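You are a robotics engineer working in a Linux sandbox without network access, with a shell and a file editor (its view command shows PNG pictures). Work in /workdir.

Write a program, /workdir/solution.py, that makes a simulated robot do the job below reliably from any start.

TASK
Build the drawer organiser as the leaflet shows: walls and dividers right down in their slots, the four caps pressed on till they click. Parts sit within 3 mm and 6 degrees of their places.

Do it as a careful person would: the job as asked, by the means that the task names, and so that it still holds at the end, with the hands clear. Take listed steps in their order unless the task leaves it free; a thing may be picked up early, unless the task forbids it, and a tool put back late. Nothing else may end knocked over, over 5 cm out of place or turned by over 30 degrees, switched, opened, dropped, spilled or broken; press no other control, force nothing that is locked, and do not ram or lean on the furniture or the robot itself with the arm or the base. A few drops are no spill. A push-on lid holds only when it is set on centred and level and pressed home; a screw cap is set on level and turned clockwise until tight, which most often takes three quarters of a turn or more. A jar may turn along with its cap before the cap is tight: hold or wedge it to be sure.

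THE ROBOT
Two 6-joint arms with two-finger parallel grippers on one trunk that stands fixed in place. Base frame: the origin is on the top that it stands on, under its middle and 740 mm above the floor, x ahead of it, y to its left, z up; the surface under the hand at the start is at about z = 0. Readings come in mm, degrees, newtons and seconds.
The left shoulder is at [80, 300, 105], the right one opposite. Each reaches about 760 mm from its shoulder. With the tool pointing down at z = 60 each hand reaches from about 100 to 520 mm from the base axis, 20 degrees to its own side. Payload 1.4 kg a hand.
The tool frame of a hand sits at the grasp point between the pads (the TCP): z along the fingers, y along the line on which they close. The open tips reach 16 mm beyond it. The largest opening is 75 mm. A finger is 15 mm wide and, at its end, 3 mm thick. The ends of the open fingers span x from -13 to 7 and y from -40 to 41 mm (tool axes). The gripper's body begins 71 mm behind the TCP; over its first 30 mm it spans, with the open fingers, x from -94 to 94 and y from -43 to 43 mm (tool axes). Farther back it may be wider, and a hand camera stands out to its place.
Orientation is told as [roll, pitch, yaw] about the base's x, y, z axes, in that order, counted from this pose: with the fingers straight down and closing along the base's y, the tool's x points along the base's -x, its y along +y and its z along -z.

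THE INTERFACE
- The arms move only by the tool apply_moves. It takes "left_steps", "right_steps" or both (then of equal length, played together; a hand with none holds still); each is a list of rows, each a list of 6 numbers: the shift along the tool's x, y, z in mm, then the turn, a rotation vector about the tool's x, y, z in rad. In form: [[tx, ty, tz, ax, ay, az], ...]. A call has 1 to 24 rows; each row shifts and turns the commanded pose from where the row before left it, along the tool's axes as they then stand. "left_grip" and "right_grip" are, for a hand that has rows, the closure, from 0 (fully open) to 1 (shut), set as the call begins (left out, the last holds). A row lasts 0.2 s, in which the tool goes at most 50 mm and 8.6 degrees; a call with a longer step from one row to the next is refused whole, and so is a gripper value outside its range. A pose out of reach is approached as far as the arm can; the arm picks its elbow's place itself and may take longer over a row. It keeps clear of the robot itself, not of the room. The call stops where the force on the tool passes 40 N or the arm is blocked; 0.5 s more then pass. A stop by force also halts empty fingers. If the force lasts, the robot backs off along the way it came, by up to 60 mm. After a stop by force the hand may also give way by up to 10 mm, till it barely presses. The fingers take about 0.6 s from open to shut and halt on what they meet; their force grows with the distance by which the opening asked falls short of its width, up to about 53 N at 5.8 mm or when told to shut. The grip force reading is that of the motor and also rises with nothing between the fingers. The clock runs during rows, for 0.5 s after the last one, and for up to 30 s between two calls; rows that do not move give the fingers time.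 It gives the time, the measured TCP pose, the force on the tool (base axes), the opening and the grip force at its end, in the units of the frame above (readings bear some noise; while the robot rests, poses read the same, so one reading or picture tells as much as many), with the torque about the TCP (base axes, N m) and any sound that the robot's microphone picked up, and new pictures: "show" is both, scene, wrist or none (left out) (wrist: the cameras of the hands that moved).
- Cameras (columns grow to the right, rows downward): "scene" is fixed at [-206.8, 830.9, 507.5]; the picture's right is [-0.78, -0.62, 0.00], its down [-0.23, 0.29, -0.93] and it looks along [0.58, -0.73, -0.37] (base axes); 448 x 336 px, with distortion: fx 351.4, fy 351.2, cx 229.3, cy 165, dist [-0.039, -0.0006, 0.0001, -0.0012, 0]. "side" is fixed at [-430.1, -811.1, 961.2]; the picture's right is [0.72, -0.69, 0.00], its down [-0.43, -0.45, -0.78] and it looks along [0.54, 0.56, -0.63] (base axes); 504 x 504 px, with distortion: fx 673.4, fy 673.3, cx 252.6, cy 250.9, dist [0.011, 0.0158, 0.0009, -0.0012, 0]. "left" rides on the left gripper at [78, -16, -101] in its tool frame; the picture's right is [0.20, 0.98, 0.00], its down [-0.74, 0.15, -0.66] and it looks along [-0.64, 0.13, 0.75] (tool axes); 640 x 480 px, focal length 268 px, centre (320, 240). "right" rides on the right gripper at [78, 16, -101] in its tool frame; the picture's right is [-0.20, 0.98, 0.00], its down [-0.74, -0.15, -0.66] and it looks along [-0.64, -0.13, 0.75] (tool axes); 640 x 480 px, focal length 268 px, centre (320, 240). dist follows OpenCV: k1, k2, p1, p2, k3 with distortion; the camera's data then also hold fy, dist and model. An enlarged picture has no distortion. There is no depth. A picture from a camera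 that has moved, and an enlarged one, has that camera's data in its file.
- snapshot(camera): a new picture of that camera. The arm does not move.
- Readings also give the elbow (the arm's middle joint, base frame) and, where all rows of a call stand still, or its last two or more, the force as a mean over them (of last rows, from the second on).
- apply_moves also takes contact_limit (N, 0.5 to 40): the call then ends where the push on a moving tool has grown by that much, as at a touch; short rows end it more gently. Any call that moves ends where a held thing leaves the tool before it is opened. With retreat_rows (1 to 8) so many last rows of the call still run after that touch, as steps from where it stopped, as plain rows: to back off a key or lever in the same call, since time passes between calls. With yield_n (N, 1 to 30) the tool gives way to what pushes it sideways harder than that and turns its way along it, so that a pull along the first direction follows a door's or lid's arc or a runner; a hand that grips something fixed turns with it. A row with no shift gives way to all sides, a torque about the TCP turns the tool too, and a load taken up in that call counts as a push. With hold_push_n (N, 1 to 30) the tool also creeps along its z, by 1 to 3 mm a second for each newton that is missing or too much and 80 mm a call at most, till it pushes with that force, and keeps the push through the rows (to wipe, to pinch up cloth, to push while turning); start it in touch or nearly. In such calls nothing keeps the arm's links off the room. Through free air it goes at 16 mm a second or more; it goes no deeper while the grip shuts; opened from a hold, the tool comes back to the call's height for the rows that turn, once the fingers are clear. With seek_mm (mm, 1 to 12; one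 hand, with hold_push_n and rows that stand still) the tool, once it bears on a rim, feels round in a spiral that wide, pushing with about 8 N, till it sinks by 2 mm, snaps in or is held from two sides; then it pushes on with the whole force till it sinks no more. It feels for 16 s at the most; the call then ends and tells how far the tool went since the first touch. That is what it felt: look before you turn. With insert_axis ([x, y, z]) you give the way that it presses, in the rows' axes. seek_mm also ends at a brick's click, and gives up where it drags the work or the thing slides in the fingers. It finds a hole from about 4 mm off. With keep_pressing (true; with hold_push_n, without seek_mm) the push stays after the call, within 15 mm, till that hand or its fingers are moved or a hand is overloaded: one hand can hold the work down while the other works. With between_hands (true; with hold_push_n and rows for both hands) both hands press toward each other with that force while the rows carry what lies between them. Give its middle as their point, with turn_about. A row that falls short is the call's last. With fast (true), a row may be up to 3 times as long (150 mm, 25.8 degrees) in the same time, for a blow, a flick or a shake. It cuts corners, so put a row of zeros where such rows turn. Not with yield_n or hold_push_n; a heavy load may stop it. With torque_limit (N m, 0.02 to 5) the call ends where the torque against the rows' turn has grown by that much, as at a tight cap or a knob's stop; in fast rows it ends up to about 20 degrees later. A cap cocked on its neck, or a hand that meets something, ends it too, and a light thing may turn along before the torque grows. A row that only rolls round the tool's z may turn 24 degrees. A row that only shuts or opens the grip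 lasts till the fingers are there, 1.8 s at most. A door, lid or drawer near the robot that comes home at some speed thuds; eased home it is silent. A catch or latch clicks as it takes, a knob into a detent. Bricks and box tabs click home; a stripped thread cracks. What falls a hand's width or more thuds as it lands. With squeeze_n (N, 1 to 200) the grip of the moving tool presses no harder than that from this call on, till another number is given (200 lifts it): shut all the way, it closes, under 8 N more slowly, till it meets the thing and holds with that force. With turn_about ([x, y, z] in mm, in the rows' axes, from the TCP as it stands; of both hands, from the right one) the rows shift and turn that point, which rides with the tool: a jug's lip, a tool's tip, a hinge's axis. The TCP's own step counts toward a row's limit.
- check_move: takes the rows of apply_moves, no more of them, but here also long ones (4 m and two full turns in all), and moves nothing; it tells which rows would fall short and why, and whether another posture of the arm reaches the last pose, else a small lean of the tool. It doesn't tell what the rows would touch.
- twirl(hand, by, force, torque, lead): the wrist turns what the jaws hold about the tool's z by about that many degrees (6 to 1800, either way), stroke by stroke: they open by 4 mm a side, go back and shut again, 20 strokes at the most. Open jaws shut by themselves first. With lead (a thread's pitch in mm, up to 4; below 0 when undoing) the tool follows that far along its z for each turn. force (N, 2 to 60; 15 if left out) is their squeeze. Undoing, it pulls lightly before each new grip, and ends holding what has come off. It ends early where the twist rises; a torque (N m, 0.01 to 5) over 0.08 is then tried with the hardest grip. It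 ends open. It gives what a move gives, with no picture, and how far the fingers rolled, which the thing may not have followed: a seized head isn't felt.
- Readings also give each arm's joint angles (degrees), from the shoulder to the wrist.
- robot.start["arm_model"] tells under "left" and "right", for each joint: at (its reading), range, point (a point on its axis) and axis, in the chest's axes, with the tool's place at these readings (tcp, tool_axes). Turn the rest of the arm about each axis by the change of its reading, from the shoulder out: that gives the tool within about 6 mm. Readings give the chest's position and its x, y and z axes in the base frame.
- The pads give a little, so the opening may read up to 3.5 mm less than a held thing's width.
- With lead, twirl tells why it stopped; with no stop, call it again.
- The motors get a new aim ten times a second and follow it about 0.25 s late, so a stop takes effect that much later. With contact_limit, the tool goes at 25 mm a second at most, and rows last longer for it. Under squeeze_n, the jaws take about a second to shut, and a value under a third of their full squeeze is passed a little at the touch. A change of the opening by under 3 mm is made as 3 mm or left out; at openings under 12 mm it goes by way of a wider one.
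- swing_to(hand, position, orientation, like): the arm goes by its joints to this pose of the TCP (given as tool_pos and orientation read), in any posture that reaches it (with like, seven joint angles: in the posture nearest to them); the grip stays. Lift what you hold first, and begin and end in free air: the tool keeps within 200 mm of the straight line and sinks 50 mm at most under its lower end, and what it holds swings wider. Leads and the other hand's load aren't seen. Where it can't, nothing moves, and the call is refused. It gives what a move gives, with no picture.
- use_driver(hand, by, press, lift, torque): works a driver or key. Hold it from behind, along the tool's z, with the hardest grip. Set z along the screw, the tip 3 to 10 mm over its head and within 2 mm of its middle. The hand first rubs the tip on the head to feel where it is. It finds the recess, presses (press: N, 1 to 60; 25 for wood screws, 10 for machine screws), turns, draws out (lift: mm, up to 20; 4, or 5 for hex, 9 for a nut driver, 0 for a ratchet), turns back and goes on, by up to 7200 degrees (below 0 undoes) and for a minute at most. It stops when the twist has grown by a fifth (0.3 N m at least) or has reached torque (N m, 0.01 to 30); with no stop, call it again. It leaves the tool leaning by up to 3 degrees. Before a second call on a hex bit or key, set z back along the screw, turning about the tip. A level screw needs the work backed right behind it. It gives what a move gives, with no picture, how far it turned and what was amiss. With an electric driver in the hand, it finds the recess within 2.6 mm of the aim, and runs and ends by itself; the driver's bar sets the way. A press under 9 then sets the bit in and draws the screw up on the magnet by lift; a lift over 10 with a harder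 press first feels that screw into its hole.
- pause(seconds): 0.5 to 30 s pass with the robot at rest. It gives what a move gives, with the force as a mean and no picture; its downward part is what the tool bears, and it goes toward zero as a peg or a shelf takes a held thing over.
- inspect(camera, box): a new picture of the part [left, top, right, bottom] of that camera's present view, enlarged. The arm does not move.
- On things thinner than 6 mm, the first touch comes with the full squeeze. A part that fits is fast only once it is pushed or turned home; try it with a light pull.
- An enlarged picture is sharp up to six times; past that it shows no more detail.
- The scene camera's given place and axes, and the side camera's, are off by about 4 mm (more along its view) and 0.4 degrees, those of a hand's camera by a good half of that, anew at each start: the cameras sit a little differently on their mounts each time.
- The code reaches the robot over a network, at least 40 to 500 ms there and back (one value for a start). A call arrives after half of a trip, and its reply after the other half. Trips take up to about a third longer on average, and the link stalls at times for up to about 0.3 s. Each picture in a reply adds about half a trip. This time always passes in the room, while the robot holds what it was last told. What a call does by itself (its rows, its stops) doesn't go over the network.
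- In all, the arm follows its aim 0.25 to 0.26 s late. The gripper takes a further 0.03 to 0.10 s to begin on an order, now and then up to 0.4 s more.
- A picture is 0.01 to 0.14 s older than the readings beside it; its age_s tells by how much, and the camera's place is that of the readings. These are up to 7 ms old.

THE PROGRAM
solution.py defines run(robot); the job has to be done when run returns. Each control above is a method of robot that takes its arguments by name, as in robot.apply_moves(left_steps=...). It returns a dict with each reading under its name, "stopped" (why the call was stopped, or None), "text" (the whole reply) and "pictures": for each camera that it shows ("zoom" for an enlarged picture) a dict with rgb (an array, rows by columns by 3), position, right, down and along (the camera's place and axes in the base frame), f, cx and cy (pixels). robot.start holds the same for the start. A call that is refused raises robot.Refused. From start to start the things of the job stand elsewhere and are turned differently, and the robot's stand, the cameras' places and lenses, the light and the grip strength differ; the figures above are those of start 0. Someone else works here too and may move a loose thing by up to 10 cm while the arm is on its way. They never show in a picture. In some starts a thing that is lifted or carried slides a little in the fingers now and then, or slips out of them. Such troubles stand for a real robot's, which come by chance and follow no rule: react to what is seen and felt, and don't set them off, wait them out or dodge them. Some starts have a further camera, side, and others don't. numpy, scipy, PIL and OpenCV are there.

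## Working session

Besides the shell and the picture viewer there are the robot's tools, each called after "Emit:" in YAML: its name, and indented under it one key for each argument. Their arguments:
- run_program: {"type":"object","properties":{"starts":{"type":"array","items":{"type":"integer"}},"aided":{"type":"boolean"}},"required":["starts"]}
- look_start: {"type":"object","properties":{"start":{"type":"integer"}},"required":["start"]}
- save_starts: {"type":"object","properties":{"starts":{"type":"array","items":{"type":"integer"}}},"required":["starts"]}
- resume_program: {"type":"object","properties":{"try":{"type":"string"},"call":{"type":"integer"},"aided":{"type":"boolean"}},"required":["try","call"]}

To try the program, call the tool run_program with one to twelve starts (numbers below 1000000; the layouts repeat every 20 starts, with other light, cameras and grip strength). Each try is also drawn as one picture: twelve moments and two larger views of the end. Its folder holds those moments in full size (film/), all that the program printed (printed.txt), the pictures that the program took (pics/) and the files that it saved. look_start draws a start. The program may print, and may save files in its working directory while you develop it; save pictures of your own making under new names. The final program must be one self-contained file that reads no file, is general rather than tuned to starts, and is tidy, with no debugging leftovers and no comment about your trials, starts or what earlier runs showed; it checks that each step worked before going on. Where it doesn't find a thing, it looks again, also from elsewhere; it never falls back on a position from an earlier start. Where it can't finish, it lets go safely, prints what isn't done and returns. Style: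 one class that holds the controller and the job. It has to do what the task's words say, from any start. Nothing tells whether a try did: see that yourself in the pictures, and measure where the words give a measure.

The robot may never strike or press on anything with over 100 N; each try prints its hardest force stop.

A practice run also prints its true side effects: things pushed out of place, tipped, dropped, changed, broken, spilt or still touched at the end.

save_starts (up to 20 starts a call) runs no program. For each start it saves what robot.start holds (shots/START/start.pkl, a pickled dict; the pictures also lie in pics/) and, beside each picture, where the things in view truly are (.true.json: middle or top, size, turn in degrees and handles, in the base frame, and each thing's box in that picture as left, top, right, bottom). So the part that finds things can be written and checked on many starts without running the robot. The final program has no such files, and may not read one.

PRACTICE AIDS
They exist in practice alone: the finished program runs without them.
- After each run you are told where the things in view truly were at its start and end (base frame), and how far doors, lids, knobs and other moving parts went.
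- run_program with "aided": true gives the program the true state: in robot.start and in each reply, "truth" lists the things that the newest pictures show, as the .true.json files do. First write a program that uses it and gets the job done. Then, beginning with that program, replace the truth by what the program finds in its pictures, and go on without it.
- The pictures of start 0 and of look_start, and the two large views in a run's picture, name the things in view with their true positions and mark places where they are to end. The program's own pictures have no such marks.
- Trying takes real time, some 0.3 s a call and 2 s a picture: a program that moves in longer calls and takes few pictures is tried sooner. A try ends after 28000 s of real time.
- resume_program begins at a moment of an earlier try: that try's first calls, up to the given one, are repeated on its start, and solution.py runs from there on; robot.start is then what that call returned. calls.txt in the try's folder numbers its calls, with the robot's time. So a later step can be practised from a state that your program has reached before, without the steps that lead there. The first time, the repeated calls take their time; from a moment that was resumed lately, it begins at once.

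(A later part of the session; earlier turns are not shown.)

```bash
cd /workdir/dev; cat src/a_geometry.py src/b_shapes.py
```

```text
"""Builds the drawer organiser with two soft arms and their hand cameras.

Lengths are in mm and poses are 4 x 4 matrices; joint angles are in degrees, twists in radians.
The world frame is the base frame with the table top at z = 0.
"""
from itertools import product
from types import SimpleNamespace as Record

import cv2
import numpy as np
from scipy.linalg import block_diag
from scipy.spatial.transform import Rotation

RAD = np.pi / 180
EYE = np.eye(4)


# ---------------------------------------------------------------------------------------------
# Poses (all of these also take stacks)

def pose(rotation=np.eye(3), position=(0, 0, 0)):
    rotation, position = np.asarray(rotation), np.asarray(position)
    out = np.zeros(np.broadcast_shapes(rotation.shape[:-2], position.shape[:-1]) + (4, 4))
    out[..., :3, :3], out[..., :3, 3], out[..., 3, 3] = rotation, position, 1
    return out


def shift(x=0, y=0, z=0):
    return pose(position=np.stack(np.broadcast_arrays(x, y, z), -1))


def turn(axis, degrees):
    angle = np.radians(degrees)
    i, j = {"x": (1, 2), "y": (2, 0), "z": (0, 1)}[axis]
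    out = np.tile(EYE, np.shape(angle) + (1, 1))
    out[..., i, i] = out[..., j, j] = np.cos(angle)
    out[..., j, i], out[..., i, j] = np.sin(angle), -np.sin(angle)
    return out


def inverse(T):
    back = np.swapaxes(T[..., :3, :3], -1, -2)
    return pose(back, -(back @ T[..., :3, 3:])[..., 0])


def carry(T, points):
    return points @ np.swapaxes(T[..., :3, :3], -1, -2) + T[..., None, :3, 3]


def twist(step, centre=np.zeros(3)):
    """The motion that turns by step[3:] about centre and shifts it by step[:3]."""
    step = np.asarray(step, float)
    rotation = Rotation.from_rotvec(step[..., 3:]).as_matrix()
    return pose(rotation, centre + step[..., :3] - (rotation @ centre[..., None])[..., 0])


def untwist(T, centre=np.zeros(3)):
    return np.concatenate([T[..., :3, :3] @ centre + T[..., :3, 3] - centre,
                           Rotation.from_matrix(T[..., :3, :3]).as_rotvec()], -1)


def screws(frame, centre):
    """Columns: the twists about centre for 1 mm along and 1 degree about each axis of frame."""
    axes = frame[:3, :3]
    return np.block([[axes, np.cross(axes.T, centre - frame[:3, 3]).T * RAD],
                     [0 * axes, axes * RAD]])


def angle_between(A, B):
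    cosine = ((A[..., :3, :3] * B[..., :3, :3]).sum((-1, -2)) - 1) / 2
    return np.degrees(np.arccos(np.clip(cosine, -1, 1)))


def norm(vectors):
    return np.sqrt((vectors * vectors).sum(-1))


# ---------------------------------------------------------------------------------------------
# The arm

SIDE = {"left": 1, "right": -1}
OTHER = {"left": "right", "right": "left"}
DOWN = turn("y", 180)
UPPER_ARM, FOREARM, WRIST, ELBOW_BEND = 264.0, 252.3, 74.0, 13.76
TCP = np.array([44.0, 0, 166.3])
JOINT_AXES = [2, 1, 1, 1, 0, 2]
JOINT_LOW = np.array([-140, -88, 22, -88, -88, -118])
JOINT_HIGH = np.array([140, 118, 175, 88, 88, 118])
STIFFNESS = np.array([80, 80, 80, 10, 10, 10]) * RAD  # N m per degree
FRICTION = .2  # degrees by which a joint trails its command

# One arm's calibration: joint offsets, sag under the hand's weight, backlash, a local rest
# that fades as the joints travel, the camera's mount, and the arm's foot.
OFFSET, SAG, PLAY, LOCAL, MOUNT, FOOT = (slice(i, i + 6) for i in range(0, 36, 6))
ARM_DOUBT = np.array([1.2, .6, .8, 2.5, 2, 3, .01, .5, .4, 1.5, 2.2, .3,
                      .1, .03, .03, .04, .04, .08, .04, .04, .05, .08, .08, .08,
                      1.5, 1.5, 4, .25, .25, .25, 4, 4, 5, .7, .9, .01])
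CAMERA = {hand: pose(Rotation.from_matrix([[.2029 * s, -.7386, -.6429], [.9792, .153 * s, .1332 * s],
                                           [0, -.6566, .7543]]).as_matrix(), (78, -16 * s, -101))
          for hand, s in SIDE.items()}


def links(hand, joints):
    """The frames of the six joints and of the tool."""
    a, b, c, d, e, f = np.moveaxis(np.asarray(joints, float), -1, 0)
    frames = [shift(60, 300 * SIDE[hand], 105) @ turn("z", a)]
    for step in (shift(20) @ turn("y", b), shift(z=UPPER_ARM) @ turn("y", c - ELBOW_BEND),
                 shift(z=FOREARM) @ turn("y", d + ELBOW_BEND - 180),
                 shift(z=-WRIST) @ turn("x", e), turn("z", f), DOWN @ shift(*TCP)):
        frames.append(frames[-1] @ step)
    return frames


def solve_joints(hand, tool):
    """The joint angles that put the tool there; beyond the arm's length, the elbow is straight."""
    wrist = tool[..., :3, 3] - tool[..., :3, :3] @ TCP - [60, 300 * SIDE[hand], 105]
    swing = np.arctan2(wrist[..., 1], wrist[..., 0])
    rest = turn("z", -swing / RAD) @ tool @ DOWN
    pitch = np.arctan2(rest[..., 0, 2], rest[..., 2, 2])
    lean = np.arcsin(np.clip(-rest[..., 1, 2], -1, 1))
    roll = np.arctan2(rest[..., 1, 0], rest[..., 1, 1])
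    out = norm(wrist[..., :2]) - 20 + WRIST * np.sin(pitch)
    up = wrist[..., 2] + WRIST * np.cos(pitch)
    cosine = (out ** 2 + up ** 2 - UPPER_ARM ** 2 - FOREARM ** 2) / (2 * UPPER_ARM * FOREARM)
    elbow = np.arccos(np.clip(cosine, -1, 1))
    shoulder = np.arctan2(out, up) - np.arctan2(FOREARM * np.sin(elbow),
                                                UPPER_ARM + FOREARM * np.cos(elbow))
    joints = np.stack([swing, shoulder, elbow, pitch + np.pi - shoulder - elbow, lean, roll], -1)
    return joints / RAD + [0, 0, ELBOW_BEND, -ELBOW_BEND, 0, 0]


def joint_room(joints):
    return np.minimum(joints - JOINT_LOW, JOINT_HIGH - joints).min(-1)


def jacobian(frames, centre):
    """Columns: the twists about centre for one degree of each joint."""
    return np.array([screws(frame, centre)[:, 3 + axis]
                     for frame, axis in zip(frames, JOINT_AXES)]).T


def weight_levers(hand, joints):
    """How far the hand's weight acts from each joint's axis, in metres."""
    frames = links(hand, joints)
    weight = (frames[-1] @ [-40, 0, -110, 1])[..., :3]
    return np.stack([np.cross(frame[..., :3, axis], frame[..., :3, 3] - weight)[..., 2]
                     for frame, axis in zip(frames, JOINT_AXES)], -1) / 1000


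def tool_reading(reply, hand):
    rotation = Rotation.from_euler("xyz", reply[hand + "_orientation"], degrees=True)
    return pose(rotation.as_matrix(), reply[hand + "_tool_pos"]) @ DOWN


# ---------------------------------------------------------------------------------------------
# Shapes: edges to match in pictures, and boxes that hide things and must not be hit

def square(half_x, half_y, z, x=0, y=0):
    return [(x + a * half_x, y + b * half_y, z) for a, b in ((1, 1), (-1, 1), (-1, -1), (1, -1))]


def loft(*loops):
    """The edges of closed loops and of the bars that join each loop to the next."""
    rims = [(loop[i - 1], loop[i]) for loop in loops for i in range(len(loop))]
    return rims + [bar for a, b in zip(loops, loops[1:]) for bar in zip(a, b)]


def make_shape(edges, boxes, spacing, solids=None, normals=None, ridges=0):
    """solids are fewer boxes, for collisions. The edges of a rounded shape have normals and show
    only in its outline, but for the last few, the ridges, which show between two faces."""
    points, directions, owners = [], [], []
    for index, (a, b) in enumerate(np.array(edges, float)):
        length = norm(b - a)
        if length > 2.5:
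            count = max(2, round(length / spacing))
            points.append(a + np.outer((np.arange(count) + .75) / (count + .5), b - a))
            directions.append(np.tile((b - a) / length, (count, 1)))
            owners += [index] * count
    boxes = np.array(boxes, float)
    normals = np.zeros((len(edges), 3)) if normals is None else np.array(normals)
    low, high = boxes[:, 0].min(0), boxes[:, 1].max(0)
    return Record(edges=np.array(edges, float), points=np.vstack(points), boxes=boxes,
                  directions=np.vstack(directions), owners=np.array(owners), normals=normals[owners],
                  ridges=np.array(owners) >= len(edges) - ridges,
                  middle=(low + high) / 2, radius=norm(high - low) / 2, sight=None,
                  solids=boxes if solids is None else np.array(solids, float))


def bottom_shape():
    edges = loft(square(135, 100, 0), square(135, 100, 12))
    for x, y, _ in square(123, 88, 0):
        edges += loft(square(6.3, 6.3, 12, x, y)) * 2
    return make_shape(edges, [[(-135, -100, 0), (135, 100, 12)]], 4)


def post_shape():
    """Grooves face +x and +y; z = 0 is the shoulder over the peg."""
    g = 3.3
    outline = [(-12, -12), (12, -12), (12, -g), (6, -g), (6, g), (12, g),
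               (12, 12), (g, 12), (g, 6), (-g, 6), (-g, 12), (-12, 12)]
    edges = (loft(*([(x, y, z) for x, y in outline] for z in (0, 55))) + loft(square(4.2, 4.2, 55))
             + loft(square(6, 6, 0), square(6, 6, -7.5), square(4.5, 4.5, -9)))
    return make_shape(edges, [[(-12, -12, 0), (12, -g, 55)], [(-12, -12, 0), (-g, 12, 55)],
                              [(g, g, 0), (12, 12, 55)], [(-6, -6, -7.5), (6, 6, 55)],
                              [(-4.5, -4.5, -9), (4.5, 4.5, 0)]], 2.5,
                      [[(-12, -12, 0), (12, 12, 55)], [(-6, -6, -9), (6, 6, 0)]])


def cap_shape(ridges, r=1.4, tip=3.1, taper=1.5):
    edges = loft(square(4, 4, 0), square(4, 4, taper - 8), square(tip, tip, -8))
    normals = [np.zeros(3)] * len(edges)
    core = np.array(loft(square(12 - r, 12 - r, r), square(12 - r, 12 - r, 9 - r)))
    for angle, (a, b) in product(np.radians([9, 33, 57, 81] + [45] * ridges), core):
        first, second = (np.sign(a - [0, 0, 4.5]) * np.eye(3))[a == b]
        normals.append(np.cos(angle) * first + np.sin(angle) * second)
        edges.append((a + (r - .15) * normals[-1], b + (r - .15) * normals[-1]))
    return make_shape(edges, [[(-11.4, -11.4, .6), (11.4, 11.4, 8.4)], [(-4, -4, taper - 8), (4, 4, 1)],
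                              [(-tip, -tip, -8), (tip, tip, 0)]], 3,
                      [[(-12, -12, 0), (12, 12, 9)], [(-4, -4, -8), (4, 4, 0)]], normals, 12 * ridges)


def panel_shape(length, foot, top_notches=(), low_notches=()):
    """A 6 mm board along x with eased edges; its lower half is foot long."""
    def notch(x, z, way):
        return [(x + a * way, z - b * way) for a, b in
                ((4.9, 0), (3.4, 1.5), (3.4, 27.5), (-3.4, 27.5), (-3.4, 1.5), (-4.9, 0))]

    def half(end, notches):
        stops = [-end, *(x + side for x in notches for side in (-3.4, 3.4)), end]
        return zip(stops[::2], stops[1::2])

    face, end = 2.88, [(foot / 2 - 1.5, 0), (foot / 2, 1.5)]
    end += [(foot / 2, 27.5), (length / 2, 27.5)] * (length > foot) + [(length / 2, 55)]
    outline = ([p for x in low_notches for p in notch(x, 0, -1)] + end
               + [p for x in top_notches[::-1] for p in notch(x, 55, 1)]
               + [(-x, z) for x, z in end[::-1]])
    boxes = ([[(a, -face, 0), (b, face, 28)] for a, b in half(foot / 2, low_notches)]
             + [[(a, -face, 27.5), (b, face, 55)] for a, b in half(length / 2, top_notches)])
    return make_shape(loft(*([(x, y, z) for x, z in outline] for y in (-face, face))), boxes, 4,
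                      [[(-length / 2, -3, 0), (length / 2, 3, 55)]])


def joined(pieces):
    """One shape from (shape, pose) pairs that are square to each other."""
    edges = np.vstack([carry(T, shape.edges) for shape, T in pieces if not shape.normals.any()])
    boxes = np.vstack([np.sort(carry(T, shape.boxes), 1) for shape, T in pieces])
    solids = np.vstack([np.sort(carry(T, shape.solids), 1) for shape, T in pieces])
    return make_shape(edges, boxes, 4, solids)


def block_shape(*boxes):
    edges = [edge for (a, b, c), (d, e, f) in boxes for edge in loft(
        *(square((d - a) / 2, (e - b) / 2, z, (a + d) / 2, (b + e) / 2) for z in (c, f)))]
    return make_shape(edges, boxes, 5)


def rack_shape(half_width, front, back, rows, holders, strips=()):
    """A board with pairs of holders for rows of panels, and strips for posts and caps."""
    return block_shape([(-half_width, front, 0), (half_width, back, 9)],
                       *([(x - 8, y + side - 3.5, 9), (x + 8, y + side + 3.5, 21)]
                         for x in (-holders, holders) for y in rows for side in (-7, 7)),
                       *([(-112, y - 13, 9), (112, y + 13, 18)] for y in strips))


def middle_of(shape, T):
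    return carry(T, shape.middle[None])[..., 0, :]


def corners_of(box):
    return np.array(list(product(*box.T)))


def blocked(origins, targets, boxes):
    """Whether one of the boxes lies between each origin and its target."""
    way = targets - origins
    scale = 1 / np.where(np.abs(way) < 1e-9, 1e-9, way)[..., None, :]
    a = (boxes[:, 0] + .1 - origins[..., None, :]) * scale
    b = (boxes[:, 1] - .1 - origins[..., None, :]) * scale
    enter, leave = np.minimum(a, b).max(-1), np.maximum(a, b).min(-1)
    return ((enter < leave) & (enter < 1) & (leave > 0)).any(-1)


def in_sight(shape, index, eyes):
    """Whether these edge points show from the eyes, given in the shape's frame."""
    rays = shape.points[index] - eyes
    facing, along = ((rays * axis[index]).sum(-1) / norm(rays) for axis in (shape.normals, shape.directions))
    free = ~blocked(eyes, eyes + rays * (2 if shape.normals.any() else 1), shape.boxes)
    return (np.abs(along) < .97) & np.where(shape.ridges[index], facing < -.8 * np.abs(1 - along ** 2) ** .5,
                                            free & (np.abs(facing) < .21))


def sphere_points(count):
    z = 1 - (2 * np.arange(count) + 1) / count
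    angle = np.arange(count) * np.pi * (3 - 5 ** .5)
    return np.c_[np.sqrt(1 - z * z) * np.cos(angle), np.sqrt(1 - z * z) * np.sin(angle), z]


COMPASS = sphere_points(300)


def sight_table(shape):
    """A thinned set of the shape's edge points, and which of them show from each COMPASS way."""
    if shape.sight is None:
        pick = np.random.default_rng(0).permutation(len(shape.points))[:440 if shape.normals.any() else 240]
        eyes = shape.middle + COMPASS * max(250, 2 * shape.radius)
        shows = in_sight(shape, pick, eyes[:, None])
        shape.sight = np.float32(shape.points[pick]), np.float32(shape.directions[pick]), shows
    return shape.sight


BAYS = (-70.2, -16, 45.8)
SHAPES = {"bottom": bottom_shape(), "post": post_shape(), "cap": cap_shape(True),
          "long wall": panel_shape(233, 233, BAYS), "short wall": panel_shape(163, 163, (0,)),
          "long divider": panel_shape(252, 239, BAYS),
          "cross divider": panel_shape(182, 169, (), (0,))}
OUTLINES = {**SHAPES, "cap": cap_shape(False)}

# The two racks, each with the panels that it is loaded with.
RACKS = [(rack_shape(132, -78, 211, (-46, 0, 46), 102, (111, 176)),
          [(kind, shift(0, y, 9.3)) for kind, y in zip(2 * ["long wall"] + ["long divider"], (-46, 0, 46))]),
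         (rack_shape(114, -119, 119, (-96, -48, 0, 48, 96), 57),
          [(kind, shift(0, y, 9.3)) for kind, y in zip(2 * ["short wall"] + 3 * ["cross divider"],
                                                       (96, 48, 0, -48, -96))])]

# The leaflet's leaning face, and the stand as a whole; both from the middle of its foot.
SHEET = make_shape(loft([(x, y * .4695, y * .883) for x, y, _ in square(212.5, 152.5, 0, 0, 152.5)]),
                   [[(-212, 0, 0), (212, 1, 1)]], 8)
STAND = block_shape(*([(-215, y * .4695 - 3, 0), (215, 200, y * .883 + 10)] for y in range(0, 305, 12)))

# Each kind's places in the bottom's frame, and the turns that leave it as it is.
CORNERS = [shift(x, y, 12) @ turn("z", 180 + 90 * i) for i, (x, y, _) in enumerate(square(123, 88, 0))]
PLACES = {"post": CORNERS,
          "long wall": [shift(0, y, 12) for y in (-88, 88)],
          "short wall": [shift(x, 0, 12) @ turn("z", 90) for x in (-123, 123)],
          "long divider": [shift(0, 0, 12)],
          "cross divider": [shift(x, 0, 12) @ turn("z", 90) for x in BAYS],
          "cap": [shift(z=55) @ corner for corner in CORNERS]}
ALIKE = {kind: turn("z", np.arange(0, 360, step)) for kind, step in (
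    ("post", 360), ("long wall", 360), ("short wall", 180), ("long divider", 360),
    ("cross divider", 180), ("cap", 90))}
SMALL = ("post", "cap")
STEPS = (("post",), ("long wall", "short wall"), ("long divider",), ("cross divider",), ("cap",))

# The heights over its seat at which a part has to find a mouth, and its lowest points.
MOUTHS = {"post": (9,), "cap": (8,), **{kind: (55, 27.5) for kind in PLACES if kind not in SMALL}}
FEET = {kind: np.array([(0, 0, -MOUTHS[kind][0])] if kind in SMALL else
                       [(x, 0, 0) for x in SHAPES[kind].solids[0, :, 0]]) for kind in PLACES}
```

```bash
cd /workdir/dev; cat src/e_state.py src/f_motion.py
```

```text
def make_part(kind, T, state="loose"):
    """state is loose, held, placed or lost; hold is the part's pose in the tool's frame, and
    place that in the bottom's."""
    return Record(kind=kind, shape=SHAPES[kind], pose=T, state=state, hold=None, place=None,
                  sure=True, checked=False, sought=False, clicked=False, failures=0, pushes=0)


class Builder:
    """Keeps track of the arms and the parts, and does the job."""

    def __init__(self, robot):
        self.robot = robot
        self.random = np.random.default_rng(0)
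        self.arms = {}
        for index, hand in enumerate(SIDE):
            reading = tool_reading(robot.start, hand)
            self.arms[hand] = Record(command=reading, joints=solve_joints(hand, reading), play=np.zeros(6),
                                     opening=robot.start[hand + "_grip_width"], tint=None, part=None,
                                     slots=np.arange(36) + 36 * index)
        # The filter's state: both arms' calibrations, then the bottom's x, y and yaw.
        self.state = np.zeros(75)
        self.doubt = np.diag(np.r_[ARM_DOUBT, ARM_DOUBT, 0, 0, 0] ** 2)
        self.parts = []
        self.racks = []
        self.fixtures = []
        self.assembly = SHAPES["bottom"]
        self.aim = None
        self.shaken = False
        self.snaps = 0

    # -----------------------------------------------------------------------------------------
    # Where the hands truly are

    def joint_errors(self, hand, joints):
        arm = self.arms[hand]
        state = self.state[arm.slots]
        return (state[OFFSET] + state[SAG] * weight_levers(hand, joints) + state[PLAY] * arm.play
                + state[LOCAL])

    def foot(self, hand):
        state = self.state[self.arms[hand].slots][FOOT]
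        return twist(state * [1, 1, 1, RAD, RAD, RAD], np.array([60, 300 * SIDE[hand], 0]))

    def frames(self, hand, joints=None):
        joints = self.arms[hand].joints if joints is None else joints
        foot = self.foot(hand)
        return [foot @ frame for frame in links(hand, joints + self.joint_errors(hand, joints))]

    def tool(self, hand, joints=None):
        return self.frames(hand, joints)[-1]

    def mount(self, hand):
        return CAMERA[hand] @ twist(self.state[self.arms[hand].slots][MOUNT] * [1, 1, 1, RAD, RAD, RAD])

    def joints_for(self, hand, tool):
        """The joint readings at which the tool truly has this pose."""
        joints = solve_joints(hand, inverse(self.foot(hand)) @ tool)
        return joints - self.joint_errors(hand, joints)

    def bottom(self):
        x, y, yaw = self.state[-3:]
        return shift(x, y) @ turn("z", yaw)

    def note_joints(self, hand, joints):
        """Follows the backlash, and lets the local part of the calibration fade with travel."""
        arm = self.arms[hand]
        travel, arm.joints = joints - arm.joints, joints
        arm.play = np.clip(arm.play + travel / .1, -1, 1)
        slots, fade = arm.slots[LOCAL], np.exp(-np.abs(travel) / 8)
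        self.state[slots] *= fade
        self.doubt[slots] *= fade[:, None]
        self.doubt[:, slots] *= fade
        self.doubt[slots, slots] += (1 - fade ** 2) * ARM_DOUBT[LOCAL] ** 2

    def unsettle(self, distance, degrees):
        """Allows for the bottom having been moved."""
        self.doubt[-3:, -3:] += np.diag([distance, distance, degrees]) ** 2

    def sensitivity(self, hand):
        """How the bottom seems to twist about its middle, seen from this hand, per unit of state."""
        arm, frames = self.arms[hand], self.frames(hand)
        middle = middle_of(self.assembly, self.bottom())
        joints = jacobian(frames, middle)
        out = np.zeros((6, len(self.state)))
        out[:, arm.slots] = -np.hstack([
            joints, joints * weight_levers(hand, arm.joints), joints * arm.play, joints,
            screws(frames[-1] @ self.mount(hand), middle), screws(shift(60, 300 * SIDE[hand]), middle)])
        out[:, -3:] = screws(shift(*self.state[-3:-1]), middle)[:, [0, 1, 5]]
        return out, middle

    def calibrate(self, views):
        """Updates the filter from views of the assembly, all taken where one hand now stands."""
        hand = views[0].hand
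        slope, middle = self.sensitivity(hand)
        floor = doubts(.1, .1, .1, .02, .02, .02) ** 2
        spread = np.linalg.cholesky(slope @ self.doubt @ slope.T + floor)
        start, size = self.bottom(), norm(norm(spread[:3])) + 150 * norm(norm(spread[3:]))
        if size > 4:
            trials = twist(self.random.normal(size=(3000, 6)) @ spread.T, middle) @ start
            start = climb(lambda poses, slack: support(views, self.assembly, poses, slack),
                          trials, self.assembly.middle, spread / 2, size / 5, brood=100, rounds=8)[0][0]
        fit = max((refine(views, self.assembly, start, spread, self.in_hands(), reaches)
                   for reaches in ((6, 4, 3, 2, 2), (14, 10, 7, 5, 3, 2, 2))), key=lambda fit: fit.quality)
        if fit.count < 25 or fit.quality < .4:
            return fit, False
        seen = inverse(views[0].pose) @ fit.pose
        weight = np.linalg.solve(np.eye(6) + fit.information @ floor, fit.information)
        before, mounts = self.state.copy(), {hand: self.mount(hand) for hand in SIDE}
        for _ in range(3):
            slope, middle = self.sensitivity(hand)
            miss = untwist(self.tool(hand) @ self.mount(hand) @ seen @ inverse(self.bottom()), middle)
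            gain = self.doubt @ slope.T @ np.linalg.solve(
                np.eye(6) + weight @ slope @ self.doubt @ slope.T, weight)
            self.state = before + gain @ (miss + slope @ (self.state - before))
        self.doubt = self.doubt - gain @ slope @ self.doubt
        self.doubt = (self.doubt + self.doubt.T) / 2
        for view in views:
            view.pose = self.camera(hand)
        for hand, arm in self.arms.items():
            if arm.part:
                arm.part.hold = self.mount(hand) @ inverse(mounts[hand]) @ arm.part.hold
        return fit, True

    def in_hands(self):
        return [(arm.part.shape, self.tool(hand) @ arm.part.hold) for hand, arm in self.arms.items() if arm.part]

    def spot_bottom(self, view):
        """A rough pose of the bottom from its colour, or None."""
        colours = chroma(view)
        ground = on_level(view, np.dstack(np.meshgrid(range(640), range(480))), 12)
        area = (view.free > 0) & (np.abs(ground[..., :2] - [380, -50]) < [280, 380]).all(-1)
        wood = np.percentile(colours[area], 40, axis=0)
        colours -= wood
        mask = np.uint8(area & (colours[..., 1] > .25) & (np.abs(colours[..., 0] + .15) < .4))
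        count, labels, stats, _ = cv2.connectedComponentsWithStats(
            cv2.morphologyEx(mask, cv2.MORPH_OPEN, np.ones((9, 9))))
        if count < 2 or stats[1:, 4].max() < 6000:
            return None
        mask = labels == 1 + stats[1:, 4].argmax()
        layer = soften(view, mask, 4)
        rim = SHAPES["bottom"].points[:240:3] * [1, 1, 0] + [0, 0, 12]
        x, y = (ground[mask][:, :2].mean(0) + self.random.normal(size=(3000, 2)) * 40).T
        poses, scores = climb(
            lambda poses, _: cover([view], [layer], rim * [.9, .87, 1], poses)
            - cover([view], [layer], rim * [1.1, 1.13, 1], poses),
            shift(x, y) @ turn("z", self.random.uniform(-90, 90, 3000)),
            np.zeros(3), doubts(15, 15, 0, 0, 0, 6), 0)
        return poses[0] if scores[0] > .45 else None

    def place_bottom(self, hand, T):
        """Starts the bottom's pose afresh from where this hand sees it."""
        self.state[-3:] = T[0, 3], T[1, 3], np.degrees(np.arctan2(T[1, 0], T[0, 0]))
        slope = self.sensitivity(hand)[0][[0, 1, 5]]
        follow = np.eye(len(self.state))
        follow[-3:] = np.c_[-np.linalg.solve(slope[:, -3:], slope[:, :-3]), np.zeros((3, 3))]
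        self.doubt = follow @ self.doubt @ follow.T
        self.unsettle(5, 2)

    # -----------------------------------------------------------------------------------------
    # Moving

    def send(self, hand, commands=(), still=0, opening=None, **options):
        """Plays commanded poses, then some still rows; returns whether all of it ran."""
        arm = self.arms[hand]
        path = [arm.command]
        for goal in commands:
            start, step = path[-1], untwist(inverse(path[-1]) @ goal)
            count = int(max(norm(step[:3]) / 45, norm(step[3:]) / .14)) + 1
            path.extend(start @ twist(np.outer(np.arange(1, count + 1) / count, step)))
        path = np.array(path + path[-1:] * still)
        rows = untwist(inverse(path[:-1]) @ path[1:])
        if opening is not None:
            options[hand + "_grip"] = float(np.clip(1 - opening / 75, 0, 1))
        for first in range(0, len(rows), 24):
            reply = self.robot.apply_moves(**{hand + "_steps": rows[first:first + 24].tolist()}, **options)
            self.take_readings(reply)
            if reply["stopped"] or "out of reach" in reply["text"]:
                arm.command = tool_reading(reply, hand)
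                return False
        arm.command = path[-1]
        return True

    def take_readings(self, reply):
        self.reply = reply
        self.snaps += "snap" in reply["text"]
        for hand, arm in self.arms.items():
            self.note_joints(hand, solve_joints(hand, tool_reading(reply, hand)))
            arm.opening = reply[hand + "_grip_width"]

    def send_joints(self, hand, joints, **options):
        return self.send(hand, links(hand, np.clip(joints, JOINT_LOW, JOINT_HIGH))[-1], **options)

    def line(self, hand, goal, pace=15, **options):
        """Moves the tool straight to goal, by pace mm a row."""
        start = self.tool(hand)
        step = untwist(inverse(start) @ goal)
        count = int(max(norm(step[:3]), 200 * norm(step[3:])) / pace) + 1
        joints = self.joints_for(hand, start @ twist(np.outer(np.arange(1, count + 1) / count, step)))
        joints += FRICTION * np.tanh((joints - self.arms[hand].joints) / .3)
        reached = np.cumprod(joint_room(joints) > min(-3, joint_room(self.arms[hand].joints) - 3)) > 0
        return reached[0] and self.send_joints(hand, joints[reached], **options) and reached[-1]

    def miss(self, hand, goal, points):
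        """How far points, given in the tool's frame, are from where the pose goal puts them."""
        return carry(self.tool(hand), points) - carry(goal, points)

    def settle(self, hand, goal, points, sideways=.5, upright=1.5, tries=5):
        """Works against the joints' friction until the points are near enough to their aims."""
        arm = self.arms[hand]
        for _ in range(tries):
            miss = self.miss(hand, goal, points)
            if norm(miss[:, :2]).max() < sideways and np.abs(miss[:, 2]).max() < upright:
                return True
            aim = self.joints_for(hand, goal)
            lead = np.clip(solve_joints(hand, arm.command) - arm.joints, -.8, .8)
            way = np.sign(aim - arm.joints) * (np.abs(aim - arm.joints) > .12)
            lead += way * np.maximum(0, FRICTION / 2 - way * lead)
            if not self.send_joints(hand, [aim + lead]):
                break
        return False

    def room(self, *without, bottom=True, built=False):
        """Everything on the table but these parts; if built, with the organiser at its full size."""
        return make_room([(SITE if built else self.assembly, self.bottom())] * bottom + [(ROBOT, EYE), *self.racks, *self.fixtures,
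                          *((part.shape, part.pose) for part in self.parts
                            if part.state == "loose" and not any(part is other for other in without))])

    def bulk(self, hand, opening):
        """Spheres round the hand and what it holds."""
        spheres, part = hand_spheres(hand, opening), self.arms[hand].part
        if part:
            points = carry(part.hold, part.shape.points[::2])
            spheres = np.vstack([spheres, np.c_[points, np.ones(len(points))]])
        return spheres

    def body(self, hand, bare=False):
        """Spheres round this arm's links and hand as they stand and, unless bare, what it holds."""
        frames = self.frames(hand)
        corners = np.array([frame[:3, 3] for frame in frames[1:5]])
        bones = np.linspace(corners[:-1], corners[1:], 7).reshape(-1, 3)
        spheres = (hand_spheres if bare else self.bulk)(hand, self.arms[hand].opening)
        return np.vstack([np.c_[bones, np.full(len(bones), 42)],
                          np.c_[carry(frames[-1], spheres[:, :3]), spheres[:, 3]]])

    def route(self, hand, goal, opening):
        """A path of joint angles to goal that keeps clear of everything known, or None."""
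        start, room, other = self.arms[hand].joints, self.room(), self.body(OTHER[hand])
        spheres = self.bulk(hand, max(opening, self.arms[hand].opening))
        errors, foot = self.joint_errors(hand, goal), self.foot(hand)
        wrist = np.array([(0, 0, z, 45) for z in (0, 40, 80)])
        forearm = np.array([(0, 0, z, 42) for z in np.linspace(0, FOREARM, 7)])

        def gaps(joints):
            frames = links(hand, joints + errors)
            tools = foot @ frames[-1]
            return (tools, (carry(tools, spheres[:, :3])[..., 2] - spheres[:, 3]).min(1),
                    np.min([clearance(room, tools, spheres, enough=20),
                            clearance(room, foot @ frames[4], wrist, enough=20),
                            sphere_gaps(other, tools, spheres),
                            sphere_gaps(other, foot @ frames[2], forearm)], 0))

        def path_through(corners):
            path = []
            for a, b in zip(corners, corners[1:]):
                count = int(np.abs((b - a) * [1.6, 1.6, 1.3, 1, 1, .7]).max() / 1.5) + 1
                path.extend(a + np.outer(np.arange(1, count + 1) / count, b - a))

        ends, end_heights, end_gaps = gaps(np.array([start, goal]))
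        raise_by = np.array([0, -1, 0, 0, 0, 0])
        plans = [[start + a * raise_by, goal + b * raise_by]
                 for a, b in sorted(product((0, 7, 15, 26), repeat=2), key=sum)]
        for _ in range(150):
            a, b = (end + self.random.uniform(4, 24) * raise_by
                    + self.random.normal(size=6) * [2, 3, 5, 5, 3, 3] for end in (start, goal))
            between = (a + b) / 2 + self.random.normal(size=6) * [12, 8, 12, 12, 12, 25] + 8 * raise_by
            plans.append(list(np.clip([a, between, b], JOINT_LOW + 3, JOINT_HIGH - 3)))
        for floor, plan in product((CLUTTER + 18, 0), plans):
            path = path_through([start, *plan, goal])
            for stride in (6, 1):
                tools, height, gap = gaps(path[::stride])
                away = norm(tools[:, None, :3, 3] - ends[:, :3, 3]) + 2 * angle_between(tools[:, None], ends)
                beyond = np.maximum(away - 60, 0)
                if ((gap < np.minimum(16, (end_gaps - 1.5 + .2 * beyond).min(1))).any()
                        or (height < np.minimum(floor, (end_heights - 2 + .4 * beyond).min(1))).any()):
                    break
            else:
                return path
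        return None

    def travel(self, hand, goal, opening=None):
        """Goes to these joint angles by a free path; the other arm makes way if it is empty."""
        arm = self.arms[hand]
        if np.abs(goal - REST * MIRROR[hand]).max() > 1 and not self.arms[OTHER[hand]].part:
            self.rest(OTHER[hand])
        path = self.route(hand, goal, opening or arm.opening) if joint_room(goal) > -1 else None
        if path is None:
            return False
        marks = [0]
        for index in range(len(path)):
            ramp = min(len(marks), 1 + (len(path) - index) // 3, 5)
            if index - marks[-1] >= ramp or index == len(path) - 1:
                marks.append(index)
        # Fingers that still reach round something don't move until they are away from it.
        late = opening is not None and min(clearance(self.room(), self.tool(hand)[None], hand_spheres(hand, width))[0]
                                           for width in (opening, arm.opening)) < 6
        if not self.send_joints(hand, path[marks[1:]], still=1, opening=None if late else opening):
            return False
        if late:
            self.send(hand, still=3, opening=opening)
        # What the joints miss by beyond their friction is an error in the reckoned command.
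        arm.command = links(hand, arm.joints - .85 * np.clip(arm.joints - goal, -.7, .7))[-1]
        return True

    def rest(self, hand):
        if np.abs(self.arms[hand].joints - REST * MIRROR[hand]).max() > 3:
            self.travel(hand, REST * MIRROR[hand])

    def press(self, hand, stages, point, **options):
        """Goes through stages of (pose, force, rows), leaning on the soft joints so as to push
        down with each force at point, which is given in the tool's frame."""
        path = [solve_joints(hand, self.arms[hand].command)]
        for goal, force, rows in stages:
            aim = self.joints_for(hand, goal)
            aim += FRICTION * np.tanh((aim - self.arms[hand].joints) / .3)
            levers = jacobian(self.frames(hand, aim), carry(goal, point[None])[0])[:3] / RAD / 1000
            step = aim + levers[2] * -force / STIFFNESS - path[-1]
            path.extend(path[-1] + np.outer(np.arange(1, rows + 1) / rows, step))
        return self.send_joints(hand, path[1:], **options)
```

```bash
cd /workdir/dev; cat src/g_look.py
```

```text
    # -----------------------------------------------------------------------------------------
    # Looking

    def camera(self, hand):
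        return self.tool(hand) @ self.mount(hand)

    def view(self, hand, points=None):
        """A picture from this hand, enlarged round the points if they fill little of it."""
        camera = self.camera(hand)
        half = 320
        if points is not None:
            pixels, depth = project(Record(pose=camera, focal=268, centre=np.array([320, 240])), points)
            sharpest = max(56, 19000 / depth.min())
            low, high = np.clip([pixels.min(0), pixels.max(0)], 0, [640, 480])
            half = 4 * int(np.ceil(max(sharpest, *((high - low) / [2, 1.5] + 8)) / 4))
        if half < 260:
            size = np.array([half, half * 3 // 4])
            middle = np.clip(np.int32((low + high) / 2), size, [640, 480] - size)
            box = np.r_[middle - size, middle + size].tolist()
            picture = self.robot.inspect(camera=hand, box=box)["pictures"]["zoom"]
        else:
            picture = self.robot.snapshot(camera=hand)["pictures"][hand]
        view = make_view(picture, camera, hand, self.arms[hand].opening, self.arms[hand].tint)
        arms = np.vstack([self.body(hand)[:14], self.body(OTHER[hand], True)])
        mask_out(view, arms, np.inf if points is None else depth.max() - 14)
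        return view

    def outlooks(self, hand, spots, slants, distances):
        """Random joint angles from which the camera looks at the spots, so many degrees from
        straight down; with each, the way to the camera and how many of the spots are hidden."""
        def spin(axis, low, high):
            return turn(axis, self.random.uniform(low, high, 4000))

        target = spots.mean(0)
        cameras = (shift(*target) @ spin("z", -180, 180) @ spin("y", *slants)
                   @ shift(z=self.random.uniform(*distances, 4000)) @ spin("z", -180, 180)
                   @ DOWN @ spin("x", -32, -12) @ spin("y", -25, 25))
        tools = cameras @ inverse(self.mount(hand))
        joints = self.joints_for(hand, tools)
        keep, spheres = (joint_room(joints) > 8) & (tools[:, 2, 2] < -.35), self.bulk(hand, 0)
        keep[keep] = clearance(self.room(), tools[keep], spheres) > 22
        keep[keep] = clearance(make_room([]), tools[keep], spheres, enough=200) > CLUTTER + 22
        eyes = cameras[keep, None, :3, 3]
        unseen = hidden(self.room(*self.near(target, 25)), eyes, spots)
        if self.arms[OTHER[hand]].part:
            other = self.body(OTHER[hand])
            unseen |= behind_spheres(self.body(OTHER[hand], True), eyes, spots)
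            crowded = sphere_gaps(np.vstack([other, other - [0, 0, 70, 0]])[::2], tools[keep], spheres[::2]) < 35
            unseen = unseen + 99 * crowded[:, None]
        return joints[keep], eyes[:, 0] - target, unseen.sum(1)

    def go_to_see(self, hand, target, others=(), hurry=1, distance=160):
        """Takes the hand to a clear view of target, from another side than the other views."""
        spots = target + [(0, 0, 14), (9, 9, 0), (9, -9, 0), (-9, 9, 0), (-9, -9, 0)]
        joints, ways, cost = self.outlooks(hand, spots, (10, 55), (distance, distance + 140))
        cost = cost + norm(ways) / 100 + hurry * norm(joints - self.arms[hand].joints) / 120
        for view in others:
            way = view.pose[:3, 3] - target
            cost += 10 * np.maximum(ways @ way / norm(way) / norm(ways) - .6, 0)
        return any(self.travel(hand, joints[index], 0) for index in np.argsort(cost)[:3])

    def witness(self, hand):
        """Takes the other hand to where it sees the held part across this hand's line of sight."""
        part, tool = self.arms[hand].part, self.tool(hand)
        spots = carry(tool @ part.hold, np.vstack([FEET[part.kind], FEET[part.kind] + [0, 0, 5], part.shape.middle]))
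        joints, ways, cost = self.outlooks(OTHER[hand], spots, (40, 80), (160, 520))
        sight = self.camera(hand)[:3, 3] - spots.mean(0)
        cost = (cost + norm(ways) / 200 + 6 * (ways @ sight / norm(sight) / norm(ways)) ** 2
                - 1.5 * np.abs(ways @ tool[:3, 1]) / norm(ways))
        say("witness", np.sort(cost)[:1], ways[np.argsort(cost)[:1]])
        return any(cost[index] < 50 and self.travel(OTHER[hand], joints[index], 0) for index in np.argsort(cost)[:3])

    def near(self, point, distance):
        return [part for part in self.parts if part.state == "loose"
                and norm(middle_of(part.shape, part.pose) - point) < distance]

    def look_at(self, target, radius, earlier=(), count=3):
        """Close views of a ball round target from several sides."""
        views = []
        for hand in sorted(SIDE, key=lambda hand: -target[1] * SIDE[hand]) * 2:
            while (len(views) < count and not self.arms[hand].part
                   and self.go_to_see(hand, target, [*earlier, *views], 1, 130 + radius)):
                views.append(self.view(hand, target + radius * COMPASS))
        return views

    def blockers(self, part=None):
        """The (shape, pose) pairs that can hide a part."""
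        return [(self.assembly, self.bottom()), *self.racks,
                *((other.shape, other.pose) for other in self.parts
                  if other.state == "loose" and other is not part)]

    def follow_bottom(self, hand, just_seen=False):
        """Calibrates by a new view from this hand, looking wider and wider for a bottom that was
        moved; returns the view, or None."""
        before, view = self.doubt.copy(), self.view(hand)
        for distance, degrees in ((0, 0) if just_seen else (1, .4), (5, 2), (20, 6), (50, 15)):
            self.unsettle(distance, degrees)
            start = self.state[-3:].copy()
            fit, matched = self.calibrate([view])
            if matched:
                say("plate", hand, float(fit.quality), fit.count, distance, self.state[-3:] - start)
                shot(self, [view], [(self.assembly, self.bottom())] + self.in_hands(), "plate")
                return view
            self.doubt = before.copy()
        say("NO PLATE", hand, float(fit.quality), fit.count)
        shot(self, [view], [(self.assembly, self.bottom())] + self.in_hands(), "noplate")
        return None

    def over_bottom(self, point):
        return (np.abs(carry(inverse(self.bottom()), point[None])[0, :2]) < [150, 115]).all()

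    # -----------------------------------------------------------------------------------------
    # Finding things

    def get_bearings(self):
        """Finds the bottom, and from views of it each arm's errors and each camera's tint."""
        self.fixtures, found = [(UNSEEN, EYE)], False
        for hand, arm in self.arms.items():
            tints, views = [], []
            for index in range(20):
                if len(views) == 11:
                    break
                if found and index >= len(CALIBRATION_POSES):
                    target = self.bottom()[:3, 3] + self.random.uniform(-1, 1, 3) * [60, 60, 0]
                    arrived = self.go_to_see(hand, target, views[-1:], -2 * (index % 2))
                else:
                    arrived = self.travel(hand, CALIBRATION_POSES[index % len(CALIBRATION_POSES)] * MIRROR[hand], 0)
                if not arrived:
                    continue
                view = self.view(hand)
                tints.append(table_colours(view))
                rough = None if found else self.spot_bottom(view)
                if rough is not None:
                    self.place_bottom(hand, rough)
                if (found or rough is not None) and self.calibrate([view])[1]:
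                    found = True
                    views.append(view)
            if len(views) < 4:
                raise RuntimeError("the bottom was not found")
            arm.tint = np.median(np.vstack(tints[:len(CALIBRATION_POSES)]), 0)

    def look_round(self, jitter=0):
        return [self.view(hand) for hand, joints in product(SIDE, OVERVIEW_POSES)
                if not self.arms[hand].part
                and self.travel(hand, joints * MIRROR[hand] + self.random.uniform(-1, 1, 6) * jitter, 0)]

    def find_racks(self, views):
        """Finds the racks with their panels, and the leaflet; returns whether the racks are sure."""
        pieces, fits = [(SHAPES["bottom"], self.bottom())], {}
        for index in (1, 0, 1, 0):
            if index not in fits:
                fit = find_rack(views, *RACKS[index], make_room(pieces), self.random)
                say("rack", float(fit.quality), fit.pose[:3, 3])
                if fit.quality > .45:
                    fits[index] = fit
                    pieces.append((block_shape([(-120, -110, 0), (120, 110, 60)]), fit.pose))
        if len(fits) < 2:
            return False
        for index, (rack, load) in enumerate(RACKS):
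            self.racks.append((rack, fits[index].pose))
            self.parts += [make_part(kind, fits[index].pose @ T) for kind, T in load]
        leaflet = find_leaflet(views, self.random)
        self.fixtures = [] if leaflet is None else [(STAND, leaflet)]
        return True

    def in_rack(self, part):
        """Whether the part is a panel that stands between a rack's holders."""
        return part.state == "loose" and any(
            kind == part.kind and (np.abs((inverse(T @ slot) @ part.pose)[:3, 3]) < [40, 8, 5]).all()
            for (_, T), (_, load) in zip(self.racks, RACKS) for kind, slot in load)

    def follow_racks(self, views):
        """Finds a rack anew that has been moved, and with it what lies on it."""
        for index, (rack, T) in enumerate(self.racks):
            low, high = rack.solids[0]
            riders = [part for part in self.parts if part.state == "loose" and (np.abs(
                middle_of(part.shape, inverse(T) @ part.pose) - (low + high) / 2) < (high - low) / 2)[:2].all()]
            slots = [(SHAPES[kind], slot) for kind, slot in RACKS[index][1]
                     if any(apart(part.shape, part.pose, T @ slot @ ALIKE[kind]).min() < 12
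                            for part in riders if part.kind == kind)]
            shape = joined([(rack, EYE), *slots])
            still = locate(views, shape, T, doubts(3, 3, 1.5, .3, .3, 1))
            if still.count > 300 and still.quality < .4:
                fit = locate(views, shape, T, doubts(20, 20, .5, .1, .1, 6))
                say("rack again", float(still.quality), float(fit.quality), fit.count, fit.pose[:3, 3] - T[:3, 3])
                if fit.quality > max(.45, still.quality + .2):
                    self.racks[index] = rack, fit.pose
                    for part in riders:
                        part.pose = fit.pose @ inverse(T) @ part.pose
            else: say("rack still", float(still.quality), still.count)

    def examine(self, part, T, quick=False):
        """The best fit of a part near the pose T, from up to three rounds of views, or None."""
        kind, shape, earlier, best = part.kind, part.shape, [], None
        for _ in range(3):
            views = self.look_at(middle_of(shape, T), shape.radius + 20, earlier)
            if not views:
                break
            if part.failures:
                self.follow_racks(views)
            others = self.blockers(part)
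            fit = (find_small(views, kind, middle_of(shape, T), others, self.random) if kind in SMALL
                   else find_panel(views, kind, [T], others, self.random))
            fit.sure = fit.quality > (.68 if kind in SMALL else .55) and fit.margin > 20
            say("examine", kind, middle_of(shape, fit.pose), "q", float(fit.quality), "mg", float(fit.margin), "col", float(fit.colour), "tilt", float(np.degrees(np.arccos(fit.pose[2, 2]))))
            shot(self, views, [(shape, fit.pose)], "examine", T, others)
            if fit.colour < .5:
                break
            if best is None or (fit.sure, fit.quality) > (best.sure, best.quality):
                best, T = fit, fit.pose
            if fit.sure or quick:
                break
            earlier = views
        return best if best and best.quality > (.3 if kind == "cap" else .45) else None

    def find_lost(self, kind, views):
        """Finds the lost parts of this kind in views of the whole table."""
        shape, lost, doubtful = SHAPES[kind], self.all_of(kind, "lost"), []

        def claimed(T, gap):
            room = make_room([(shape, self.whereabouts(part)) for part in self.all_of(kind, "loose", "placed")])
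            return clearance(room, T[None], np.append(shape.middle, 0)[None], False)[0] < gap

        def add(fit):
            if lost and not claimed(fit.pose, 2):
                part = lost.pop(0)
                part.state, part.pose, part.sure = "loose", fit.pose, fit.sure

        for part in lost:
            part.sought = True
        if kind in SMALL:
            guesses = [shift(*spot - shape.middle) for spot in find_spots(views, kind, self.room())]
        else:
            seats = [self.bottom() @ place @ shift(z=z) for _, place in self.open_places([kind]) for z in (0, 30)]
            fit = find_panel(views, kind, [lost[0].pose, *seats], self.blockers(), self.random)
            say("panel", kind, middle_of(shape, fit.pose), float(fit.quality), float(fit.colour))
            shot(self, views, [(shape, fit.pose)], "panel", lost[0].pose, self.blockers())
            guesses = [fit.pose]
        for T in guesses:
            if lost and not claimed(T, 9 if kind in SMALL else 0):
                fit = self.examine(lost[0], T, kind == "cap")
                if fit and (fit.sure or kind == "cap" and fit.colour > .7):
                    add(fit)
                elif fit:
                    doubtful.append(fit)
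        for fit in sorted(doubtful, key=lambda fit: -fit.quality):
            add(fit)

    def all_of(self, kind, *states):
        return [part for part in self.parts if part.kind == kind and part.state in states]

    def whereabouts(self, part):
        for hand, arm in self.arms.items():
            if arm.part is part:
                return self.tool(hand) @ part.hold
        return self.bottom() @ part.place if part.state == "placed" else part.pose

    def survey(self):
        """Finds the racks, the leaflet, the posts and the caps."""
        for jitter in (0, 6, 10):
            views = self.look_round(jitter)
            if self.find_racks(views):
                break
        else:
            raise RuntimeError("the racks were not found")
        for kind in SMALL:
            self.parts += [make_part(kind, self.bottom(), "lost") for _ in PLACES[kind]]
            self.find_lost(kind, views)

    def sight(self, hand, part):
        """Corrects a part's pose from the hand that is about to grip it; returns whether it shows."""
        shape, T = part.shape, self.whereabouts(part)
        views, others = [self.view(hand, carry(T, shape.points))], self.blockers(part)
        if part.state == "held":
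            views.append(of_held(self.view(OTHER[hand], carry(T, shape.points))))
            spread = doubts(1.5, 1.5, 1.5, 1, 1, 1)
        elif part.kind in SMALL:
            spread = doubts(1.5, 1.5, .7, 1.5, 1.5, 2)
        else:
            spread = doubts(2, 2, .4, .7, .2, .5, T)
        fit = locate(views, shape, T, spread, others)
        say("sight", part.kind, hand, "q", float(fit.quality), fit.count, deg(untwist(fit.pose @ inverse(T), carry(T, shape.middle[None])[0])))
        shot(self, views, [(shape, fit.pose)], "sight", T, others)
        seen = fit.quality > .5 and fit.count > 15
        part.pose = fit.pose if seen else T
        return seen

    def check_hold(self, hand, witnessed):
        """Corrects the held part's pose in the hand, allowing for it having slid between the pads;
        returns whether that pose is sure."""
        part, hands = self.arms[hand].part, [hand, OTHER[hand]][:1 + witnessed]
        views = [self.view(each, carry(self.whereabouts(part), part.shape.points)) for each in hands]
        if witnessed and self.over_bottom(self.whereabouts(part)[:3, 3]):
            self.calibrate(views[1:])
        views[0] = of_held(views[0])
        views[0].pose, tool, others = self.camera(hand), self.tool(hand), self.blockers()
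        T = tool @ part.hold
        if witnessed:
            spread = doubts(1, .7, 1, .6, 2 if part.kind in SMALL else .5, .6, tool)
        else:
            spread = doubts(.6, .6, .5, .6, 2 if part.kind in SMALL else .4, .6, tool) / (1 + 2 * part.checked)
        fit = firm = refine(views, part.shape, T, spread, others, (10, 8, 6, 4, 3, 2, 2))
        for scale in (1, 3.5):
            slid = locate(views, part.shape, fit.pose, doubts(4 * scale, .4, 4 * scale, .3, 6 * scale, .3, tool), others)
            if slid.quality > fit.quality + (.03 if witnessed else .08) and apart(part.shape, slid.pose, fit.pose) > 1:
                fit = slid
            if fit.quality > .6:
                break
        say("hold", len(views), float(firm.quality), float(slid.quality), fit.count, "mv", float(apart(part.shape, slid.pose, firm.pose)), "SLID" * int(fit is not firm), deg(untwist(inverse(tool) @ fit.pose @ inverse(part.hold), part.hold[:3, 3])))
        shot(self, views, [(part.shape, fit.pose)], "hold", T, others)
        if fit.quality > .45:
            part.hold, part.checked = inverse(tool) @ fit.pose, True
        return fit.quality > .45 and (witnessed or fit is firm)

    def check_seat(self, part, views):
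        """The fit of a placed part, which may stand too high in its slot."""
        seat = self.bottom() @ part.place
        others = [(SHAPES["bottom"], self.bottom())] + [
            (other.shape, self.whereabouts(other)) for other in self.parts
            if other is not part and other.state != "lost"]
        pitch = 3 if part.kind in SMALL else .4
        firm = refine(views, part.shape, seat, doubts(.7, .7, 1, 1, pitch, .4, seat), others, (4, 3, 2, 2))
        high = locate(views, part.shape, shift(z=4) @ seat, doubts(1, 1, 6, 1, pitch + 2, .5, seat), others)
        fit = high if high.quality > firm.quality + .12 else firm
        fit.heights = (carry(inverse(seat) @ fit.pose, FEET[part.kind]) - FEET[part.kind])[:, 2]
        say("seat", part.kind, float(firm.quality), float(high.quality), fit.count, fit.heights)
        return fit
```

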